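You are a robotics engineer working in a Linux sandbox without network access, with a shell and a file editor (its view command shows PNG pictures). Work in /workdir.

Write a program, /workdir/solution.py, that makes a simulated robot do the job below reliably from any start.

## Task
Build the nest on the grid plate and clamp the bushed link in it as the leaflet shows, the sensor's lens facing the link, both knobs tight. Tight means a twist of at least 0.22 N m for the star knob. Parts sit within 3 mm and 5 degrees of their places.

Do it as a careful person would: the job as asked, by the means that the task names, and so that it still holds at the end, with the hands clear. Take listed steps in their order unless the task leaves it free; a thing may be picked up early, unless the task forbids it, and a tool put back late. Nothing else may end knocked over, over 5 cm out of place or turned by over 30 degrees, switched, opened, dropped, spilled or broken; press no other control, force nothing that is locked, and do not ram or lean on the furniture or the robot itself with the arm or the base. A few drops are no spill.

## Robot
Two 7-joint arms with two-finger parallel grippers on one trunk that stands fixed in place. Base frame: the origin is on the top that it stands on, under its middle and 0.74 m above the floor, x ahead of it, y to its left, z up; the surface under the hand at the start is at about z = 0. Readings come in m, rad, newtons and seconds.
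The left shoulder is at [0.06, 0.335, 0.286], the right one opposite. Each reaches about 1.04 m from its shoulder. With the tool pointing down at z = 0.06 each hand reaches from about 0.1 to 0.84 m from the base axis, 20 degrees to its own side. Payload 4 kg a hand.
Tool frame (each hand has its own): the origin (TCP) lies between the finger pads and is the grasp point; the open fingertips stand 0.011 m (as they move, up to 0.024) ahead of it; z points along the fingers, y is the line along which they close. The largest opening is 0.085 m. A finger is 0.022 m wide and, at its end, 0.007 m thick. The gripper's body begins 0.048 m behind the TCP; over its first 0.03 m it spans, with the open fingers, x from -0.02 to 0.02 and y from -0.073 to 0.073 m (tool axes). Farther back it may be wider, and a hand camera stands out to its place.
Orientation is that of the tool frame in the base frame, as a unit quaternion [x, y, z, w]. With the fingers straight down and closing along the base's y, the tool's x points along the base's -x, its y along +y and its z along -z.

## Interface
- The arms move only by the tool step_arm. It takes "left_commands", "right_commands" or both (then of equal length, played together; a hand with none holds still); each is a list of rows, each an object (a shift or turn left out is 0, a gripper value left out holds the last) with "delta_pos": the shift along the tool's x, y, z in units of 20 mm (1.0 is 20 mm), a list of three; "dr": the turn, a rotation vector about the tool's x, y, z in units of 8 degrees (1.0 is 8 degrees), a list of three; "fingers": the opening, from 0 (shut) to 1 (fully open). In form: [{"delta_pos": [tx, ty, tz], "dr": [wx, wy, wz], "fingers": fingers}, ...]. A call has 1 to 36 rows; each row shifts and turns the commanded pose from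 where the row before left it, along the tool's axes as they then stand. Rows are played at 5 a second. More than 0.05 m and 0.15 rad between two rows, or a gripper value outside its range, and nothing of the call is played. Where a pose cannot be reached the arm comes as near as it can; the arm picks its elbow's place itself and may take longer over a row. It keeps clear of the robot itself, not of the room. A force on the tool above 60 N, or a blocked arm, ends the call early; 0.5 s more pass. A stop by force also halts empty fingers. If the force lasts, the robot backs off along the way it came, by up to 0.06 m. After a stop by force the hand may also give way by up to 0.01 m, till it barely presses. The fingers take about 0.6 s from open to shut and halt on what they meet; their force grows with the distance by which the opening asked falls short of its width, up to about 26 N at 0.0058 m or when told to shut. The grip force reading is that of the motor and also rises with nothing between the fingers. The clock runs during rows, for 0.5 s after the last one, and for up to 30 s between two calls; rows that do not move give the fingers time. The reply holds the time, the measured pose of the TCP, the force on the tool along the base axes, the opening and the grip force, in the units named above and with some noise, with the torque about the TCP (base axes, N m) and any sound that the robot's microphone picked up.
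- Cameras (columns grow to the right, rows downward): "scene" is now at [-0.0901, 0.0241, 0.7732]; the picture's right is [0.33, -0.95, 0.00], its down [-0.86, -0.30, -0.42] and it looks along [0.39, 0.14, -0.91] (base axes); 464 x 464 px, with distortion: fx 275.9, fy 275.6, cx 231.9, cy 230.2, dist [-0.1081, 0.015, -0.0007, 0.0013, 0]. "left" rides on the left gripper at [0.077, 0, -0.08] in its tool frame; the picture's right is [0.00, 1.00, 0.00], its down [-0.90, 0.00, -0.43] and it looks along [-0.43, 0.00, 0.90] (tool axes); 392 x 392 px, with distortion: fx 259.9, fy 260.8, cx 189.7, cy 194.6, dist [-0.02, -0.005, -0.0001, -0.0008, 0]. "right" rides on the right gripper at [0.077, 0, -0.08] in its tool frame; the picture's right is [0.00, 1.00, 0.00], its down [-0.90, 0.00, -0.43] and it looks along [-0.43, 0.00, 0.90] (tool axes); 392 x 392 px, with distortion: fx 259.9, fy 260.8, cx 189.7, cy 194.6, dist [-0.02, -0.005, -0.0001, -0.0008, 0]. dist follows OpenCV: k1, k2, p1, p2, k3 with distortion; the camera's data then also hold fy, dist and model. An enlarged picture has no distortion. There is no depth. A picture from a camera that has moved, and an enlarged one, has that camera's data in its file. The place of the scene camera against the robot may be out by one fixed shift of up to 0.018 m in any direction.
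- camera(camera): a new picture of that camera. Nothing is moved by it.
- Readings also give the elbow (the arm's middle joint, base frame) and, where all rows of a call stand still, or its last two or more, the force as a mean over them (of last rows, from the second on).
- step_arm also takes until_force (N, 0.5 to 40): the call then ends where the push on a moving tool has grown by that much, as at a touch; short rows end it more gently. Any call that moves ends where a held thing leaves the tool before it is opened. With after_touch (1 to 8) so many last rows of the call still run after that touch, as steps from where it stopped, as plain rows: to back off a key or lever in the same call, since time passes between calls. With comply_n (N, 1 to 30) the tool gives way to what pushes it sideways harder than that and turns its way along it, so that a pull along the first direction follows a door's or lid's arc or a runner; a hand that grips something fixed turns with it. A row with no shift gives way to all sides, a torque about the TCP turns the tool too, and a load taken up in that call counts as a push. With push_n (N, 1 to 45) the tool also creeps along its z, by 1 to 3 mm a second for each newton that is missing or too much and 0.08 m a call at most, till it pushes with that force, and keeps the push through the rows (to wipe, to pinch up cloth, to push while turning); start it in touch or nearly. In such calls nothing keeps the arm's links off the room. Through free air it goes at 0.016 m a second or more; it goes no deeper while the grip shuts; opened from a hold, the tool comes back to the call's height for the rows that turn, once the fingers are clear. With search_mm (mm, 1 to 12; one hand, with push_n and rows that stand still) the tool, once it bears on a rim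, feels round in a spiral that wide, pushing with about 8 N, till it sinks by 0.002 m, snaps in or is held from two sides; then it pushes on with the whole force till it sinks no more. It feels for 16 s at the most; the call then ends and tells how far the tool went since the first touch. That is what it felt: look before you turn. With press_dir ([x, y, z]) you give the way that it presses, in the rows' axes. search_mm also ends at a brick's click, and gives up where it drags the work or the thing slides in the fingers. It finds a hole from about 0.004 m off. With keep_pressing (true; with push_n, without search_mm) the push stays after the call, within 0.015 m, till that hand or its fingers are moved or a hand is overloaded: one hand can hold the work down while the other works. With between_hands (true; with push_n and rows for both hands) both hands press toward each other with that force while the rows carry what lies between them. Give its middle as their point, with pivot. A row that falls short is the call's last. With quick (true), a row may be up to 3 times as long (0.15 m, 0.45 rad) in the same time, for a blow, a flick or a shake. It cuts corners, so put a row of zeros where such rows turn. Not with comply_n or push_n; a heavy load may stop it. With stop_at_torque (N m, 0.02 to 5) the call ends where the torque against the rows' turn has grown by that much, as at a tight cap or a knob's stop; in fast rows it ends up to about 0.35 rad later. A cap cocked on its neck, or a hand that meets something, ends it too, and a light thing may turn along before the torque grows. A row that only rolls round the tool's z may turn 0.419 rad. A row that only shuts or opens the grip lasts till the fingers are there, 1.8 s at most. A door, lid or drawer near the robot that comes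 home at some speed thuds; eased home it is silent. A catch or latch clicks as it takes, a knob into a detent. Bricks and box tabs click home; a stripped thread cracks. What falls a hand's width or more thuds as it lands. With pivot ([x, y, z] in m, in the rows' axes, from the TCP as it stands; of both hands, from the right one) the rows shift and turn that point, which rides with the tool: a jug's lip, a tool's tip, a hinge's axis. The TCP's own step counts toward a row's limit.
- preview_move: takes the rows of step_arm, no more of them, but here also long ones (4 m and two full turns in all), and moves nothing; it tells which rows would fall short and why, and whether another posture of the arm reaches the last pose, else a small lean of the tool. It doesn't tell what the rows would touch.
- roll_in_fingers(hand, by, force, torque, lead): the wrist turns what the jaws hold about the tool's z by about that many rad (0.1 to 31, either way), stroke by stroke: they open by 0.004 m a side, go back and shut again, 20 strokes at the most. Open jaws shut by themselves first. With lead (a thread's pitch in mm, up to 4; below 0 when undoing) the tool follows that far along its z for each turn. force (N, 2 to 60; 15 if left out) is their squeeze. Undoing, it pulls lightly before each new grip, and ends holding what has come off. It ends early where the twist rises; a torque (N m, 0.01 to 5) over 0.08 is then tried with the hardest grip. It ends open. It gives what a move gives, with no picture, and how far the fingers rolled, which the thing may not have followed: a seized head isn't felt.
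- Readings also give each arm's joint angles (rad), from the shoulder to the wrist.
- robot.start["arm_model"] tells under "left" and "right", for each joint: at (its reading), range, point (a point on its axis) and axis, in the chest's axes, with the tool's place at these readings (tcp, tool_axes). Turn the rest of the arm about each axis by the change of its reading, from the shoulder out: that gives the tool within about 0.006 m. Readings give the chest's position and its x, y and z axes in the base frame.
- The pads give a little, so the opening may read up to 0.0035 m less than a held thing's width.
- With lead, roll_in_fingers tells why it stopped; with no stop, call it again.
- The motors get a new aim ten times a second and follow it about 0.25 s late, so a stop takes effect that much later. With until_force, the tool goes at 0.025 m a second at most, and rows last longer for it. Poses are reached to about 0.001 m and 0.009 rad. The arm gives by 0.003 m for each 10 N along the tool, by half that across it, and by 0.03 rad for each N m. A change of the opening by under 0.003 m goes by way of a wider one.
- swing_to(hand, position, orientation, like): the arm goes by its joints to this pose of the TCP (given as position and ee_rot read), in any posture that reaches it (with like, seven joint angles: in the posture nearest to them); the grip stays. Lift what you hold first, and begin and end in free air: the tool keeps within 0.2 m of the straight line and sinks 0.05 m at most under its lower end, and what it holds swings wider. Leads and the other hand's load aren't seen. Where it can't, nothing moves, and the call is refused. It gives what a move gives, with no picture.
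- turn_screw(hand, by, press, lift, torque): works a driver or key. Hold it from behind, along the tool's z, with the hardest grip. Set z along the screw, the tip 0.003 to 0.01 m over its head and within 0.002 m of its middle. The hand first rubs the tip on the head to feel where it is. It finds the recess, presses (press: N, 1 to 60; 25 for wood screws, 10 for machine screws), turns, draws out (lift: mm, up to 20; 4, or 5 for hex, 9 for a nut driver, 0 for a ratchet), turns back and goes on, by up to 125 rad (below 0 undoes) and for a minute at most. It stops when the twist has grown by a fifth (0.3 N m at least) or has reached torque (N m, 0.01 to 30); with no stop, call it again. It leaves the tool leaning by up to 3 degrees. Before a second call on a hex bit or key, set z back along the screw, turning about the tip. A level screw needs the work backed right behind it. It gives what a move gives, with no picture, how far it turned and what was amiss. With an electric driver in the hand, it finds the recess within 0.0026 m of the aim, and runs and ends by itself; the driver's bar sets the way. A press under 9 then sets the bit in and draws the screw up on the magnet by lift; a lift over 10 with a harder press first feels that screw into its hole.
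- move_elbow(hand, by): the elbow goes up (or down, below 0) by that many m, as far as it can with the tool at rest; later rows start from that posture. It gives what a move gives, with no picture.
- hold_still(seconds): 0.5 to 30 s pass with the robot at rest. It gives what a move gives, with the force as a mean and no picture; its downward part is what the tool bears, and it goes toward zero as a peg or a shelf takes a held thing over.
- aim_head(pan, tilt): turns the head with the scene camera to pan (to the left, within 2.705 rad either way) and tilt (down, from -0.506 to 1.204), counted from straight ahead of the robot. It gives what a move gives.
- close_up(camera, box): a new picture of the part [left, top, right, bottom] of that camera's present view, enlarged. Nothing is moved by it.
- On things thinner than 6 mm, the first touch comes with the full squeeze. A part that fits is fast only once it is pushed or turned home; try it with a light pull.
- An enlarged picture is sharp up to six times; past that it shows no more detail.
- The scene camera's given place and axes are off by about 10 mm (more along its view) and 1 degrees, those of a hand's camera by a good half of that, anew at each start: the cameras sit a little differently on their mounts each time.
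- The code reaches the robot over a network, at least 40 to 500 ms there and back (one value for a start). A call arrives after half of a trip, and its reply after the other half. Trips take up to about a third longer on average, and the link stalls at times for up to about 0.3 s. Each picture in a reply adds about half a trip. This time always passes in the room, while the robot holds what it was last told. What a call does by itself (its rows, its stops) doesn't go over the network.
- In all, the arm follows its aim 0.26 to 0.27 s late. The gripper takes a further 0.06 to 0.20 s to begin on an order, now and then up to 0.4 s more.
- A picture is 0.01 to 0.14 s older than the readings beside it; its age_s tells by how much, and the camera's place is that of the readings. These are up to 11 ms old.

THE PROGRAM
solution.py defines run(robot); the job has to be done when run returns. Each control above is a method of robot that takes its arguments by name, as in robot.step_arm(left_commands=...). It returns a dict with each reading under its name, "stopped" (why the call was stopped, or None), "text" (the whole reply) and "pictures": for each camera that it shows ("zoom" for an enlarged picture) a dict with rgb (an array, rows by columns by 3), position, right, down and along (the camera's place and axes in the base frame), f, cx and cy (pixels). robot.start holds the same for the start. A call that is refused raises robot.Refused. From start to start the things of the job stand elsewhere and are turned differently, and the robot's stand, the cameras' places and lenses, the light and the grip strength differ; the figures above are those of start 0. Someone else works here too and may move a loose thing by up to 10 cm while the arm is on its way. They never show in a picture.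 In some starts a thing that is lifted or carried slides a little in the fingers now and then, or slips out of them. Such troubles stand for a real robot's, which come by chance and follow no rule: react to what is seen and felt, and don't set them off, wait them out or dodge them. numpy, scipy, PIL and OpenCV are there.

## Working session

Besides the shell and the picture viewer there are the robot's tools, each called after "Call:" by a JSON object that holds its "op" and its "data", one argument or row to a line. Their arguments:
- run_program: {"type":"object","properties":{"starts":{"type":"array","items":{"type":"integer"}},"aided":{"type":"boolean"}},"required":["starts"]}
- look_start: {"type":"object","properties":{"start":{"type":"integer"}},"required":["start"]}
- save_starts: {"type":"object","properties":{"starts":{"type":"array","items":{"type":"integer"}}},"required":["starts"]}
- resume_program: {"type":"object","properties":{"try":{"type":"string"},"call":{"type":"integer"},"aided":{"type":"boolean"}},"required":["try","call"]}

Start 0 reads:
t: 0.0
left_position: [0.4359, 0.4506, 0.3728]
left_ee_rot: [0.0, 1.0, 0.0, 0.0]
left_force: [-0.3, -0.7, 0.1]
left_torque: [0.01, 0.02, 0.01]
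left_opening: 0.0852
left_finger_force: 0.0
left_joint angles: [0.087, 0.199, 0.51, 1.443, -0.098, 1.524, -2.721]
left_elbow: [0.1464, 0.3305, 0.6969]
right_position: [0.4536, 0.0764, 0.3436]
right_ee_rot: [0.0, 1.0, 0.001, 0.001]
right_force: [-1.1, 0.4, 0.0]
right_torque: [0.01, -0.03, 0.01]
right_opening: 0.0855
right_finger_force: 0.1
right_joint angles: [0.808, 0.642, 0.021, 0.831, -0.012, 1.667, 2.349]
right_elbow: [0.236, -0.1516, 0.6236]
chest position: [-0.0, -0.0002, 0.2858]
chest axes: [[1.0, 0.0, 0.0], [0.0, 1.0, 0.0], [0.0, 0.0, 1.0]]
head pan, tilt: [0.333, 1.143]
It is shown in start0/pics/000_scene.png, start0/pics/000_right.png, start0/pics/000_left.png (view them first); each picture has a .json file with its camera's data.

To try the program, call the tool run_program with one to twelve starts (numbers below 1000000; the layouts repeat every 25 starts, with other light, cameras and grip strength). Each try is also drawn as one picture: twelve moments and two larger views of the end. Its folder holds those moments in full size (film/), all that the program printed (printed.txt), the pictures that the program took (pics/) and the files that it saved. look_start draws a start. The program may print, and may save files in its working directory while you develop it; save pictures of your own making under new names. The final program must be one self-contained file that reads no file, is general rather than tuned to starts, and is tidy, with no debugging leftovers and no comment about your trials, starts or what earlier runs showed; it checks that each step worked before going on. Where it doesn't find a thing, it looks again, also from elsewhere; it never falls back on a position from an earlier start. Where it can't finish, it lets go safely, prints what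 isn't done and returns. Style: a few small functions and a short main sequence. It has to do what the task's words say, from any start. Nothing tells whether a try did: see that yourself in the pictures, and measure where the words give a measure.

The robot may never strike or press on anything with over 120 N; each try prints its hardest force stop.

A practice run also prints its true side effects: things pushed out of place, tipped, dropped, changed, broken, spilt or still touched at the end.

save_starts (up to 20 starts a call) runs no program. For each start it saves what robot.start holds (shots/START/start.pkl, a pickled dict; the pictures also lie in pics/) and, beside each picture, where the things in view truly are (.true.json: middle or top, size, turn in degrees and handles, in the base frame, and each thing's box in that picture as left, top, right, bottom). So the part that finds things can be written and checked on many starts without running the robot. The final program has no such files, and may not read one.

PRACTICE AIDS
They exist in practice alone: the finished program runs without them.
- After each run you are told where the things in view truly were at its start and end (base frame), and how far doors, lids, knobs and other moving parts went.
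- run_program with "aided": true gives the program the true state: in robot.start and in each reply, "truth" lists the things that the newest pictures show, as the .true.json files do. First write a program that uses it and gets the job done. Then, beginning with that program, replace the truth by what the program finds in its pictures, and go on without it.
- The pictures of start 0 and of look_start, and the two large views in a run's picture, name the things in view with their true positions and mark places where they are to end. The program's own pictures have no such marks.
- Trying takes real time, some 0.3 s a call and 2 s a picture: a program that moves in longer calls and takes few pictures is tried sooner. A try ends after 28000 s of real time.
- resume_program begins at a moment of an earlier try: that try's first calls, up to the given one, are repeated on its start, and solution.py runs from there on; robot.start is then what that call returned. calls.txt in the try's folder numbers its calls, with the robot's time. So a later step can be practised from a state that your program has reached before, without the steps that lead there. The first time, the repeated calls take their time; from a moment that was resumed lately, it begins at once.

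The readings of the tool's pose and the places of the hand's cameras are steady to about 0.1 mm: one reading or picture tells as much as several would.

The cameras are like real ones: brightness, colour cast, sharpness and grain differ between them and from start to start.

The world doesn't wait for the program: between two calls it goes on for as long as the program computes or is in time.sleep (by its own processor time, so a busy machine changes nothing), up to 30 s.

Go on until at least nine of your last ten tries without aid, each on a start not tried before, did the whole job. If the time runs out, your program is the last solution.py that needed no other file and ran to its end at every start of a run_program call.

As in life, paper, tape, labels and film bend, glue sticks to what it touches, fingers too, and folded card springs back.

```bash
cd /workdir; ls -laR . | head -50; cat start0/pics/*.json; nproc; free -g; python3 -c "import cv2, scipy, numpy; print(cv2.__version__, scipy.__version__, numpy.__version__)"
```

```text
.:
total 16
drwxr-xr-x  4 agent agent 4096 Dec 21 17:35 .
drwxr-xr-x 22 root  root  4096 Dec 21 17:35 ..
drwxr-xr-x  2 agent agent 4096 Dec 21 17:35 pics
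drwxr-xr-x  3 agent agent 4096 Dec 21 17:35 start0

./pics:
total 8
drwxr-xr-x 2 agent agent 4096 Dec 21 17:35 .
drwxr-xr-x 4 agent agent 4096 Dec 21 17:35 ..

./start0:
total 12
drwxr-xr-x 3 agent agent 4096 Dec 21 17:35 .
drwxr-xr-x 4 agent agent 4096 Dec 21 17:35 ..
drwxr-xr-x 2 agent agent 4096 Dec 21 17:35 pics

./start0/pics:
total 744
drwxr-xr-x 2 agent agent   4096 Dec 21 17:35 .
drwxr-xr-x 3 agent agent   4096 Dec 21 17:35 ..
-rw-r--r-- 1 agent agent    273 Jan  1  1970 000_left.json
-rw-r--r-- 1 agent agent 220638 Jan  1  1970 000_left.png
-rw-r--r-- 1 agent agent    273 Jan  1  1970 000_right.json
-rw-r--r-- 1 agent agent 208795 Jan  1  1970 000_right.png
-rw-r--r-- 1 agent agent    277 Jan  1  1970 000_scene.json
-rw-r--r-- 1 agent agent 309048 Jan  1  1970 000_scene.png
{"position": [0.3585, 0.451, 0.4535], "right": [-0.0001, 1.0, 0.0005], "down": [0.9027, -0.0002, 0.4302], "along": [0.4302, 0.0004, -0.9027], "f": 259.9, "cx": 189.7, "cy": 194.6, "fy": 260.8, "dist": [-0.02, -0.005, -0.0001, -0.0008, 0], "model": "radial", "age_s": 0.106}{"position": [0.3757, 0.0763, 0.4232], "right": [0.0003, 1.0, 0.0012], "down": [0.9023, -0.0008, 0.4312], "along": [0.4312, 0.0009, -0.9023], "f": 259.9, "cx": 189.7, "cy": 194.6, "fy": 260.8, "dist": [-0.02, -0.005, -0.0001, -0.0008, 0], "model": "radial", "age_s": 0.127}{"position": [-0.0901, 0.0241, 0.7732], "right": [0.3269, -0.9451, 0.0], "down": [-0.8597, -0.2974, -0.4153], "along": [0.3925, 0.1358, -0.9097], "f": 275.9, "cx": 231.9, "cy": 230.2, "fy": 275.6, "dist": [-0.1081, 0.015, -0.0007, 0.0013, 0], "model": "radial", "age_s": 0.118}2
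               total        used        free      shared  buff/cache   available
Mem:               3           0           3           0           0           3
Swap:              0           0           0
4.12.0 1.16.1 2.3.5
```

View /workdir/start0/pics/000_scene.png

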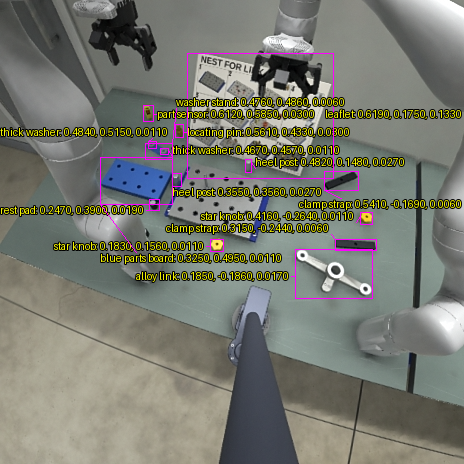

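View /workdir/start0/pics/000_right.png

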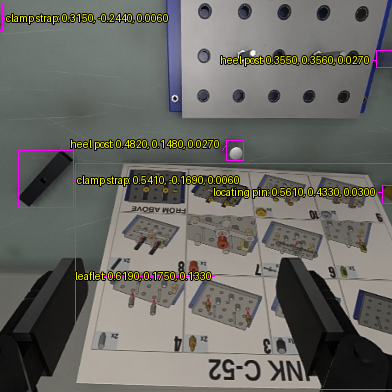

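View /workdir/start0/pics/000_left.png

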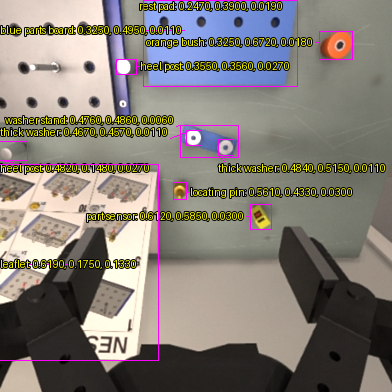

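Call:
{"op": "save_starts", "data": {
  "starts": [0,1,2,3,4,5,6,7,8,9,10,11,12,13,14,15,16,17,18,19]
}}

```text
shots/0: start.pkl, pics/000_scene.true.json, pics/000_right.true.json, pics/000_left.true.json
shots/1: start.pkl, pics/000_scene.true.json, pics/000_right.true.json, pics/000_left.true.json
shots/2: start.pkl, pics/000_scene.true.json, pics/000_right.true.json, pics/000_left.true.json
shots/3: start.pkl, pics/000_scene.true.json, pics/000_right.true.json, pics/000_left.true.json
shots/4: start.pkl, pics/000_scene.true.json, pics/000_right.true.json, pics/000_left.true.json
shots/5: start.pkl, pics/000_scene.true.json, pics/000_right.true.json, pics/000_left.true.json
shots/6: start.pkl, pics/000_scene.true.json, pics/000_right.true.json, pics/000_left.true.json
shots/7: start.pkl, pics/000_scene.true.json, pics/000_right.true.json, pics/000_left.true.json
shots/8: start.pkl, pics/000_scene.true.json, pics/000_right.true.json, pics/000_left.true.json
shots/9: start.pkl, pics/000_scene.true.json, pics/000_right.true.json, pics/000_left.true.json
shots/10: start.pkl, pics/000_scene.true.json, pics/000_right.true.json, pics/000_left.true.json
shots/11: start.pkl, pics/000_scene.true.json, pics/000_right.true.json, pics/000_left.true.json
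shots/12: start.pkl, pics/000_scene.true.json, pics/000_right.true.json, pics/000_left.true.json
shots/13: start.pkl, pics/000_scene.true.json, pics/000_right.true.json, pics/000_left.true.json
shots/14: start.pkl, pics/000_scene.true.json, pics/000_right.true.json, pics/000_left.true.json
shots/15: start.pkl, pics/000_scene.true.json, pics/000_right.true.json, pics/000_left.true.json
shots/16: start.pkl, pics/000_scene.true.json, pics/000_right.true.json, pics/000_left.true.json
shots/17: start.pkl, pics/000_scene.true.json, pics/000_right.true.json, pics/000_left.true.json
shots/18: start.pkl, pics/000_scene.true.json, pics/000_right.true.json, pics/000_left.true.json
shots/19: start.pkl, pics/000_scene.true.json, pics/000_right.true.json, pics/000_left.true.json
```

Call:
{"op": "look_start", "data": {
  "start": 1
}}

```text
t: 0.0
left_position: [0.4246, 0.4615, 0.3756]
left_ee_rot: [0.0, 1.0, 0.0, 0.0]
left_force: [-0.3, 0.5, -0.7]
left_torque: [-0.01, 0.01, 0.03]
left_opening: 0.0852
left_finger_force: 0.1
left_joint angles: [0.178, 0.19, 0.663, 1.461, -0.117, 1.531, -2.66]
left_elbow: [0.1446, 0.3214, 0.6978]
right_position: [0.3753, 0.0299, 0.3012]
right_ee_rot: [0.0, 1.0, 0.0, 0.0]
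right_force: [-0.7, -0.7, -0.3]
right_torque: [0.01, -0.02, -0.01]
right_opening: 0.0853
right_finger_force: 0.2
right_joint angles: [0.892, 0.414, 0.068, 1.351, -0.028, 1.379, 2.316]
right_elbow: [0.1712, -0.199, 0.6699]
chest position: [0.0003, -0.0, 0.2857]
chest axes: [[1.0, 0.0, 0.0], [0.0, 1.0, 0.0], [0.0, 0.0, 1.0]]
head pan, tilt: [0.3, 1.1]
pictures: runs/002_start1/pics/000_scene.png, runs/002_start1/pics/000_right.png, runs/002_start1/pics/000_left.png
```

```bash
cd /workdir; cat shots/0/pics/000_scene.true.json; echo; python3 -c "
import pickle
s=pickle.load(open('shots/0/start.pkl','rb'))
for k,v in s.items():
    if k!='pictures': print(k, ':', v)
for k,v in s['pictures'].items(): print(k,{a:(b if a!='rgb' else b.shape) for a,b in v.items()})
"
```

```text
{"time_s": 0.0, "things": [{"name": "rest pad", "centre": [0.247, 0.39, 0.019], "size": [0.024, 0.024, 0.038], "yaw": 144.0, "tilt": 0, "foot_top_z": [0.0, 0.038], "box": [149, 199, 159, 210]}, {"name": "part sensor", "centre": [0.612, 0.585, 0.03], "size": [0.022, 0.022, 0.06], "yaw": -53.0, "tilt": 0, "foot_top_z": [0.0, 0.06], "box": [143, 105, 153, 121]}, {"name": "locating pin", "centre": [0.561, 0.433, 0.03], "size": [0.024, 0.024, 0.06], "yaw": 92.0, "tilt": 0, "foot_top_z": [0.0, 0.06], "box": [175, 124, 183, 137]}, {"name": "heel post", "centre": [0.355, 0.356, 0.027], "size": [0.02, 0.02, 0.054], "yaw": -50.0, "tilt": 0, "foot_top_z": [0.0, 0.054], "box": [172, 173, 181, 186]}, {"name": "heel post", "centre": [0.482, 0.148, 0.027], "size": [0.02, 0.02, 0.054], "yaw": 15.0, "tilt": 0, "foot_top_z": [0.0, 0.054], "box": [245, 159, 251, 172]}, {"name": "alloy link", "centre": [0.185, -0.186, 0.017], "size": [0.234, 0.088, 0.034], "yaw": -103.0, "tilt": 0, "foot_top_z": [0.0, 0.034], "box": [295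, 249, 372, 298]}, {"name": "orange bush", "centre": [0.325, 0.672, 0.018], "size": [0.036, 0.036, 0.035], "yaw": -85.0, "tilt": 0, "foot_top_z": [0.0, 0.035]}, {"name": "clamp strap", "centre": [0.541, -0.169, 0.006], "size": [0.024, 0.124, 0.012], "yaw": 42.0, "tilt": 0, "foot_top_z": [0.0, 0.012], "box": [324, 171, 358, 190]}, {"name": "thick washer", "centre": [0.484, 0.515, 0.011], "size": [0.026, 0.026, 0.006], "yaw": -107.0, "tilt": 0, "foot_top_z": [0.008, 0.014], "box": [148, 141, 156, 148]}, {"name": "clamp strap", "centre": [0.315, -0.244, 0.006], "size": [0.024, 0.124, 0.012], "yaw": 13.0, "tilt": 0, "foot_top_z": [0.0, 0.012], "box": [335, 239, 376, 250]}, {"name": "thick washer", "centre": [0.467, 0.457, 0.011], "size": [0.026, 0.026, 0.006], "yaw": -107.0, "tilt": 0, "foot_top_z": [0.008, 0.014], "box": [160, 148, 168, 154]}, {"name": "star knob", "centre": [0.183, 0.156, 0.011], "size": [0.036, 0.036, 0.022], "yaw": 83.0, "tilt": 0, "foot_top_z": [0.0, 0.022], "box": [210, 239, 223, 251]}, {"name": "star knob", "centre": [0.416, -0.264, 0.011], "size": [0.036, 0.036, 0.022], "yaw": -97.0, "tilt": 0, "foot_top_z": [0.0, 0.022], "box": [360, 212, 372, 224]}, {"name": "leaflet", "centre": [0.619, 0.175, 0.133], "size": [0.42, 0.193, 0.265], "yaw": -93.0, "tilt": 0, "foot_top_z": [0.0, 0.265], "box": [187, 53, 333, 178]}, {"name": "washer stand", "centre": [0.476, 0.486, 0.006], "size": [0.1, 0.032, 0.012], "yaw": -107.0, "tilt": 0, "foot_top_z": [0.0, 0.012], "box": [145, 143, 172, 159]}, {"name": "blue parts board", "centre": [0.325, 0.495, 0.011], "size": [0.216, 0.112, 0.022], "yaw": -90.0, "tilt": 0, "foot_top_z": [0.0, 0.022], "box": [100, 157, 172, 204]}]}
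stopped : None
text : t: 0.0
left_position: [0.4359, 0.4506, 0.3728]
left_ee_rot: [0.0, 1.0, 0.0, 0.0]
left_force: [-0.3, -0.7, 0.1]
left_torque: [0.01, 0.02, 0.01]
left_opening: 0.0852
left_finger_force: 0.0
left_joint angles: [0.087, 0.199, 0.51, 1.443, -0.098, 1.524, -2.721]
left_elbow: [0.1464, 0.3305, 0.6969]
right_position: [0.4536, 0.0764, 0.3436]
right_ee_rot: [0.0, 1.0, 0.001, 0.001]
right_force: [-1.1, 0.4, 0.0]
right_torque: [0.01, -0.03, 0.01]
right_opening: 0.0855
right_finger_force: 0.1
right_joint angles: [0.808, 0.642, 0.021, 0.831, -0.012, 1.667, 2.349]
right_elbow: [0.236, -0.1516, 0.6236]
chest position: [-0.0, -0.0002, 0.2858]
chest axes: [[1.0, 0.0, 0.0], [0.0, 1.0, 0.0], [0.0, 0.0, 1.0]]
head pan, tilt: [0.333, 1.143]
t : 0.0
left_position : [0.4359, 0.4506, 0.3728]
left_ee_rot : [0.0, 1.0, 0.0, 0.0]
left_force : [-0.3, -0.7, 0.1]
left_torque : [0.01, 0.02, 0.01]
left_opening : 0.0852
left_finger_force : 0.0
left_joint angles : [0.087, 0.199, 0.51, 1.443, -0.098, 1.524, -2.721]
left_elbow : [0.1464, 0.3305, 0.6969]
right_position : [0.4536, 0.0764, 0.3436]
right_ee_rot : [0.0, 1.0, 0.001, 0.001]
right_force : [-1.1, 0.4, 0.0]
right_torque : [0.01, -0.03, 0.01]
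right_opening : 0.0855
right_finger_force : 0.1
right_joint angles : [0.808, 0.642, 0.021, 0.831, -0.012, 1.667, 2.349]
right_elbow : [0.236, -0.1516, 0.6236]
chest position : [-0.0, -0.0002, 0.2858]
chest axes : [[1.0, 0.0, 0.0], [0.0, 1.0, 0.0], [0.0, 0.0, 1.0]]
head pan, tilt : [0.333, 1.143]
arm_model : {'left': {'at': [0.08674, 0.19932, 0.51033, 1.44356, -0.09687, 1.52367, -2.72167], 'range': [[-3.05433, 3.05433], [-2.19911, 2.19911], [-3.05433, 3.05433], [0.03491, 2.53073], [-3.05433, 3.05433], [-2.04204, 2.04204], [-3.05433, 3.05433]], 'point': [[0.06, 0.33, -0.1283], [0.0605, 0.3354, 0.0], [0.1025, 0.3381, 0.2063], [0.1465, 0.3287, 0.4119], [0.3392, 0.4077, 0.4014], [0.4359, 0.4507, 0.3965], [0.436, 0.4506, 0.229]], 'axis': [[0.0, 0.0, -1.0], [0.0866, 0.9962, 0.0], [0.1972, -0.0171, 0.9802], [-0.4015, 0.9107, 0.0967], [0.9122, 0.4071, -0.047], [-0.4076, 0.9132, 0.0], [0.0001, 0.0001, -1.0]], 'slides': [False, False, False, False, False, False, False], 'tcp': [0.436, 0.4506, 0.087], 'tool_axes': [[-1.0, 0.0, -0.0001], [0.0, 1.0, 0.0001], [0.0001, 0.0001, -1.0]]}, 'right': {'at': [0.80774, 0.6428, 0.02094, 0.83025, -0.01257, 1.66714, 2.34921], 'range': [[-3.05433, 3.05433], [-2.19911, 2.19911], [-3.05433, 3.05433], [0.03491, 2.53073], [-3.05433, 3.05433], [-2.04204, 2.04204], [-3.05433, 3.05433]], 'point': [[0.06, -0.33, -0.1283], [0.0639, -0.3337, 0.0], [0.1557, -0.247, 0.1684], [0.2383, -0.1513, 0.3367], [0.3794, 0.0008, 0.357], [0.4534, 0.076, 0.3673], [0.4534, 0.0763, 0.1999]], 'axis': [[0.0, 0.0, 1.0], [-0.7227, 0.6912, 0.0], [-0.4143, -0.4332, -0.8004], [-0.711, 0.7031, -0.0126], [-0.699, -0.7085, -0.0976], [-0.7119, 0.7023, 0.0], [-0.001, -0.0011, 1.0]], 'slides': [False, False, False, False, False, False, False], 'tcp': [0.4535, 0.0764, 0.0578], 'tool_axes':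 [[-1.0, 0.0002, -0.001], [0.0002, 1.0, 0.0011], [0.001, 0.0011, -1.0]]}}
scene {'position': array([-0.0901,  0.0241,  0.7732]), 'right': array([ 0.3269, -0.9451,  0.    ]), 'down': array([-0.8597, -0.2974, -0.4153]), 'along': array([ 0.3925,  0.1358, -0.9097]), 'f': 275.9, 'cx': 231.9, 'cy': 230.2, 'fy': 275.6, 'dist': array([-0.1081,  0.015 , -0.0007,  0.0013,  0.    ]), 'model': 'radial', 'age_s': 0.118, 'rgb': (464, 464, 3)}
right {'position': array([0.3757, 0.0763, 0.4232]), 'right': array([3.0e-04, 1.0e+00, 1.2e-03]), 'down': array([ 9.023e-01, -8.000e-04,  4.312e-01]), 'along': array([ 4.312e-01,  9.000e-04, -9.023e-01]), 'f': 259.9, 'cx': 189.7, 'cy': 194.6, 'fy': 260.8, 'dist': array([-0.02  , -0.005 , -0.0001, -0.0008,  0.    ]), 'model': 'radial', 'age_s': 0.127, 'rgb': (392, 392, 3)}
left {'position': array([0.3585, 0.451 , 0.4535]), 'right': array([-1.e-04,  1.e+00,  5.e-04]), 'down': array([ 9.027e-01, -2.000e-04,  4.302e-01]), 'along': array([ 4.302e-01,  4.000e-04, -9.027e-01]), 'f': 259.9, 'cx': 189.7, 'cy': 194.6, 'fy': 260.8, 'dist': array([-0.02  , -0.005 , -0.0001, -0.0008,  0.    ]), 'model': 'radial', 'age_s': 0.106, 'rgb': (392, 392, 3)}
```

View /workdir/runs/002_start1/pics/000_scene.png

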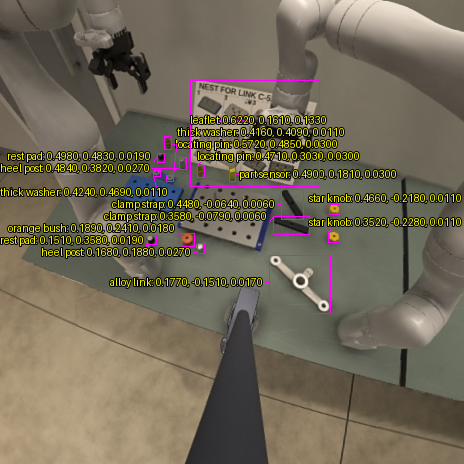

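```bash
cd /workdir; cat > solution.py <<'EOF'
import numpy as np, pickle
def run(robot):
    r = robot.swing_to(hand="right", position=[0.35,-0.35,0.35], orientation=[0,1,0,0])
    print(r["text"])
    r = robot.camera(camera="scene")
    print(r["text"]); print(r.keys())
    print(r.get("truth"))
    for box in ([180,40,340,200],[185,45,265,125],[255,50,335,130],[185,100,265,180],[250,105,330,185],[155,155,275,275],[90,90,210,210],[280,160,400,280]):
        r = robot.close_up(camera="scene", box=box)
        print(r["text"], {k:(v if k!='rgb' else v.shape) for k,v in r["pictures"]["zoom"].items()})
EOF
```

```text
(no output)
```

Call:
{"op": "run_program", "data": {
  "starts": [0],
  "aided": true
}}

```text
start 0: the program ran to its end; ended at 8 s after 10 calls; force stops 0; side effects: none; picture: runs/003_start0/film.png
truly, at the start (base frame, m): rest pad middle [0.247, 0.39, 0.019], turned 144.0 degrees; part sensor middle [0.612, 0.585, 0.03], turned -53.0 degrees; locating pin middle [0.561, 0.433, 0.03], turned 92.0 degrees; heel post middle [0.355, 0.356, 0.027], turned -50.0 degrees; heel post middle [0.482, 0.148, 0.027], turned 15.0 degrees; alloy link middle [0.185, -0.186, 0.017], turned -103.0 degrees; orange bush middle [0.325, 0.672, 0.018], turned -85.0 degrees; clamp strap middle [0.541, -0.169, 0.006], turned 42.0 degrees; thick washer middle [0.484, 0.515, 0.011], turned -107.0 degrees; clamp strap middle [0.315, -0.244, 0.006], turned 13.0 degrees; thick washer middle [0.467, 0.457, 0.011], turned -107.0 degrees; star knob middle [0.183, 0.156, 0.011], turned 83.0 degrees; star knob middle [0.416, -0.264, 0.011], turned -97.0 degrees; leaflet middle [0.619, 0.175, 0.133], turned -93.0 degrees; washer stand middle [0.476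, 0.486, 0.006], turned -107.0 degrees; blue parts board middle [0.325, 0.495, 0.011], turned -90.0 degrees
truly, at the end (base frame, m): rest pad middle [0.247, 0.39, 0.019], turned 144.0 degrees; part sensor middle [0.612, 0.585, 0.03], turned -53.0 degrees; locating pin middle [0.561, 0.433, 0.03], turned 92.0 degrees; heel post middle [0.355, 0.356, 0.027], turned -50.0 degrees; heel post middle [0.482, 0.148, 0.027], turned 15.0 degrees; alloy link middle [0.185, -0.186, 0.017], turned -103.0 degrees; orange bush middle [0.325, 0.672, 0.018], turned -85.0 degrees; clamp strap middle [0.541, -0.169, 0.006], turned 42.0 degrees; thick washer middle [0.484, 0.515, 0.011], turned -107.0 degrees; clamp strap middle [0.315, -0.244, 0.006], turned 13.0 degrees; thick washer middle [0.467, 0.457, 0.011], turned -107.0 degrees; star knob middle [0.183, 0.156, 0.011], turned 83.0 degrees; star knob middle [0.416, -0.264, 0.011], turned -97.0 degrees; washer stand middle [0.476, 0.486, 0.006], turned -107.0 degrees; blue parts board middle [0.325, 0.495, 0.011], turned -90.0 degrees; leaflet middle [0.619, 0.175, 0.133], turned -93.0 degrees
yaw': -93.0, 'tilt': 0, 'foot_top_z': [0.0, 0.265]}]
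2.67 times; it has an f, cx and cy of its own {'position': array([-0.0901,  0.0241,  0.7732]), 'right': array([ 0.3269, -0.9451,  0.    ]), 'down': array([-0.8597, -0.2974, -0.4153]), 'along': array([ 0.3925,  0.1358, -0.9097]), 'f': 736.4, 'cx': 151.1, 'cy': 544.8, 'age_s': 0.112, 'rgb': (464, 464, 3)}
5.23 times; it has an f, cx and cy of its own {'position': array([-0.0901,  0.0241,  0.7732]), 'right': array([ 0.3269, -0.9451,  0.    ]), 'down': array([-0.8597, -0.2974, -0.4153]), 'along': array([ 0.3925,  0.1358, -0.9097]), 'f': 1442.1, 'cx': 271.1, 'cy': 1022.6, 'age_s': 0.11, 'rgb': (464, 464, 3)}
5.14 times; it has an f, cx and cy of its own {'position': array([-0.0901,  0.0241,  0.7732]), 'right': array([ 0.3269, -0.9451,  0.    ]), 'down': array([-0.8597, -0.2974, -0.4153]), 'along': array([ 0.3925,  0.1358, -0.9097]), 'f': 1418.7, 'cx': -109.8, 'cy': 987.0, 'age_s': 0.108, 'rgb': (464, 464, 3)}
5.55 times; it has an f, cx and cy of its own {'position': array([-0.0901,  0.0241,  0.7732]), 'right': array([ 0.3269, -0.9451,  0.    ]), 'down': array([-0.8597, -0.2974, -0.4153]), 'along': array([ 0.3925,  0.1358, -0.9097]), 'f': 1531.2, 'cx': 272.2, 'cy': 743.5, 'age_s': 0.11, 'rgb': (464, 464, 3)}
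5.50 times; it has an f, cx and cy of its own {'position': array([-0.0901,  0.0241,  0.7732]), 'right': array([ 0.3269, -0.9451,  0.    ]), 'down': array([-0.8597, -0.2974, -0.4153]), 'along': array([ 0.3925,  0.1358, -0.9097]), 'f': 1517.0, 'cx': -97.1, 'cy': 713.5, 'age_s': 0.111, 'rgb': (464, 464, 3)}
3.80 times; it has an f, cx and cy of its own {'position': array([-0.0901,  0.0241,  0.7732]), 'right': array([ 0.3269, -0.9451,  0.    ]), 'down': array([-0.8597, -0.2974, -0.4153]), 'along': array([ 0.3925,  0.1358, -0.9097]), 'f': 1049.3, 'cx': 298.0, 'cy': 291.2, 'age_s': 0.129, 'rgb': (464, 464, 3)}
3.59 times; it has an f, cx and cy of its own {'position': array([-0.0901,  0.0241,  0.7732]), 'right': array([ 0.3269, -0.9451,  0.    ]), 'down': array([-0.8597, -0.2974, -0.4153]), 'along': array([ 0.3925,  0.1358, -0.9097]), 'f': 991.5, 'cx': 542.7, 'cy': 536.2, 'age_s': 0.107, 'rgb': (464, 464, 3)}
3.63 times; it has an f, cx and cy of its own {'position': array([-0.0901,  0.0241,  0.7732]), 'right': array([ 0.3269, -0.9451,  0.    ]), 'down': array([-0.8597, -0.2974, -0.4153]), 'along': array([ 0.3925,  0.1358, -0.9097]), 'f': 1001.3, 'cx': -175.1, 'cy': 270.7, 'age_s': 0.108, 'rgb': (464, 464, 3)}
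```

```bash
cd /workdir; ls -R runs/003_start0; cat runs/003_start0/calls.txt; head -c 3000 runs/003_start0/printed.txt
```

```text
runs/003_start0:
calls.txt
film
film.png
pics
printed.txt
solution.py

runs/003_start0/film:
00_0s.png
01_0s.png
02_0s.png
03_4s.png
04_4s.png
05_4s.png
06_4s.png
07_4s.png
08_4s.png
09_8s.png
10_8s.png
11_8s.png

runs/003_start0/pics:
000_left.json
000_left.png
000_right.json
000_right.png
000_scene.json
000_scene.png
002_scene.json
002_scene.png
003_zoom.json
003_zoom.png
004_zoom.json
004_zoom.png
005_zoom.json
005_zoom.png
006_zoom.json
006_zoom.png
007_zoom.json
007_zoom.png
008_zoom.json
008_zoom.png
009_zoom.json
009_zoom.png
010_zoom.json
010_zoom.png
1 4.2 s swing_to
2 4.5 s camera
3 4.9 s close_up
4 5.3 s close_up
5 5.7 s close_up
6 6.1 s close_up
7 6.5 s close_up
8 7.0 s close_up
9 7.4 s close_up
10 7.8 s close_up
t: 4.2
left_position: [0.4359, 0.4506, 0.3728]
left_ee_rot: [0.0, 1.0, 0.0, 0.0]
left_force: [-0.6, -0.2, 0.3]
left_torque: [-0.01, -0.03, 0.0]
left_opening: 0.0852
left_finger_force: 0.0
left_joint angles: [0.087, 0.199, 0.51, 1.443, -0.098, 1.524, -2.721]
left_elbow: [0.1464, 0.3305, 0.6969]
right_position: [0.35, -0.3496, 0.35]
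right_ee_rot: [-0.001, 1.0, 0.002, 0.001]
right_force: [0.4, 0.3, -0.5]
right_torque: [0.02, -0.02, 0.0]
right_opening: 0.0855
right_finger_force: 0.1
right_joint angles: [1.815, -0.656, 1.079, 1.792, 0.569, 1.674, 2.374]
right_elbow: [0.1307, -0.5738, 0.6222]
chest position: [-0.0, -0.0002, 0.2858]
chest axes: [[1.0, 0.0, 0.0], [0.0, 1.0, 0.0], [0.0, 0.0, 1.0]]
head pan, tilt: [0.333, 1.143]
taken
dict_keys(['stopped', 'text', 'taken', 'truth', 'pictures'])
[{'name': 'rest pad', 'centre': [0.247, 0.39, 0.019], 'size': [0.024, 0.024, 0.038], 'yaw': 144.0, 'tilt': 0, 'foot_top_z': [0.0, 0.038]}, {'name': 'part sensor', 'centre': [0.612, 0.585, 0.03], 'size': [0.022, 0.022, 0.06], 'yaw': -53.0, 'tilt': 0, 'foot_top_z': [0.0, 0.06]}, {'name': 'locating pin', 'centre': [0.561, 0.433, 0.03], 'size': [0.024, 0.024, 0.06], 'yaw': 92.0, 'tilt': 0, 'foot_top_z': [0.0, 0.06]}, {'name': 'heel post', 'centre': [0.355, 0.356, 0.027], 'size': [0.02, 0.02, 0.054], 'yaw': -50.0, 'tilt': 0, 'foot_top_z': [0.0, 0.054]}, {'name': 'heel post', 'centre': [0.482, 0.148, 0.027], 'size': [0.02, 0.02, 0.054], 'yaw': 15.0, 'tilt': 0, 'foot_top_z': [0.0, 0.054]}, {'name': 'alloy link', 'centre': [0.185, -0.186, 0.017], 'size': [0.234, 0.088, 0.034], 'yaw': -103.0, 'tilt': 0, 'foot_top_z': [0.0, 0.034]}, {'name': 'orange bush', 'centre': [0.325, 0.672, 0.018], 'size': [0.036, 0.036, 0.035], 'yaw': -85.0, 'tilt': 0, 'foot_top_z': [0.0, 0.035]}, {'name': 'clamp strap', 'centre': [0.541, -0.169, 0.006], 'size': [0.024, 0.124, 0.012], 'yaw': 42.0, 'tilt': 0, 'foot_top_z': [0.0, 0.012]}, {'name': 'thick washer', 'centre': [0.484, 0.515, 0.011], 'size': [0.026, 0.026, 0.006], 'yaw': -107.0, 'tilt': 0, 'foot_top_z': [0.008, 0.014]}, {'name': 'clamp strap', 'centre': [0.315, -0.244, 0.006], 'size': [0.024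, 0.124, 0.012], 'yaw': 13.0, 'tilt': 0, 'foot_top_z': [0.0, 0.012]}, {'name': 'thick washer', 'centre': [0.467, 0.457, 0.011], 'size': [0.026, 0.026, 0.006], 'yaw': -107.0, 'tilt': 0, 'foot_top_z': [0.008, 0.014]}, {'name': 'star knob', 'centre': [0.183, 0.156, 0.011], 'size': [0.036, 0.036, 0.022], 'yaw': 83.0, 'tilt': 0, 'foot_top_z': [0.0, 0.022]}, {'name': 'star knob', 'centre': [0.416, -0.264, 0.011], 'size': [0.036, 0.036, 0.022], 'yaw': -97.0, 'tilt': 0, 'foot_top_z': [0.0, 0.022]}, {'name': 'washer stand', 'centre': [0.476, 0.486, 0.006], 'size': [0.1, 0.032, 0.012], 'yaw': -107.0, 'tilt': 0, 'foot_top_z': [0.0, 0.012]}, {'name': 'blue parts board', 'centre': [0.325, 0.495, 0.011], 'size': [0.216, 0.112, 0.022], 'yaw': -90.0, 'tilt': 0, 'foot_top_z': [0.0, 0.022]}, {'name': 'leaflet', 'centre': [0.619, 0.175, 0.133], 'size': [0.42, 0.193, 0.265],
```

View /workdir/runs/003_start0/pics/003_zoom.png

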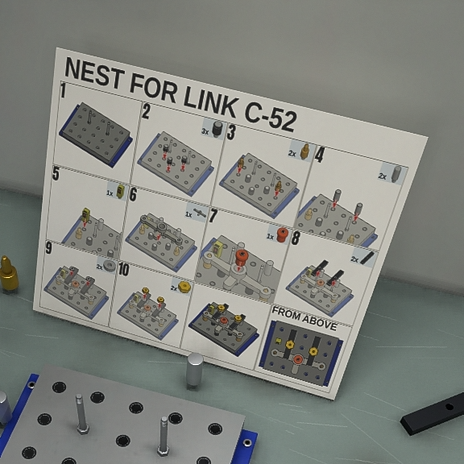

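```bash
cd /workdir; mkdir -p v; cat > mont.py <<'EOF'
import sys, cv2, numpy as np
def mont(files, out, cols=2, scale=1.0):
    ims=[cv2.imread(f) if isinstance(f,str) else f for f in files]
    ims=[cv2.resize(i,None,fx=scale,fy=scale,interpolation=cv2.INTER_CUBIC if scale>1 else cv2.INTER_AREA) for i in ims]
    h=max(i.shape[0] for i in ims); w=max(i.shape[1] for i in ims)
    rows=(len(ims)+cols-1)//cols
    M=np.zeros((rows*h,cols*w,3),np.uint8)
    for k,i in enumerate(ims):
        M[k//cols*h:k//cols*h+i.shape[0],k%cols*w:k%cols*w+i.shape[1]]=i
    cv2.imwrite(out,M)
if __name__=="__main__":
    mont(sys.argv[4:],sys.argv[1],int(sys.argv[2]),float(sys.argv[3]))
EOF
python3 mont.py v/a.png 2 1.5 runs/003_start0/pics/00[4-7]_zoom.png; python3 mont.py v/b.png 2 1.3 runs/003_start0/pics/002_scene.png runs/003_start0/pics/00[89]_zoom.png runs/003_start0/pics/010_zoom.png
```

```text
(no output)
```

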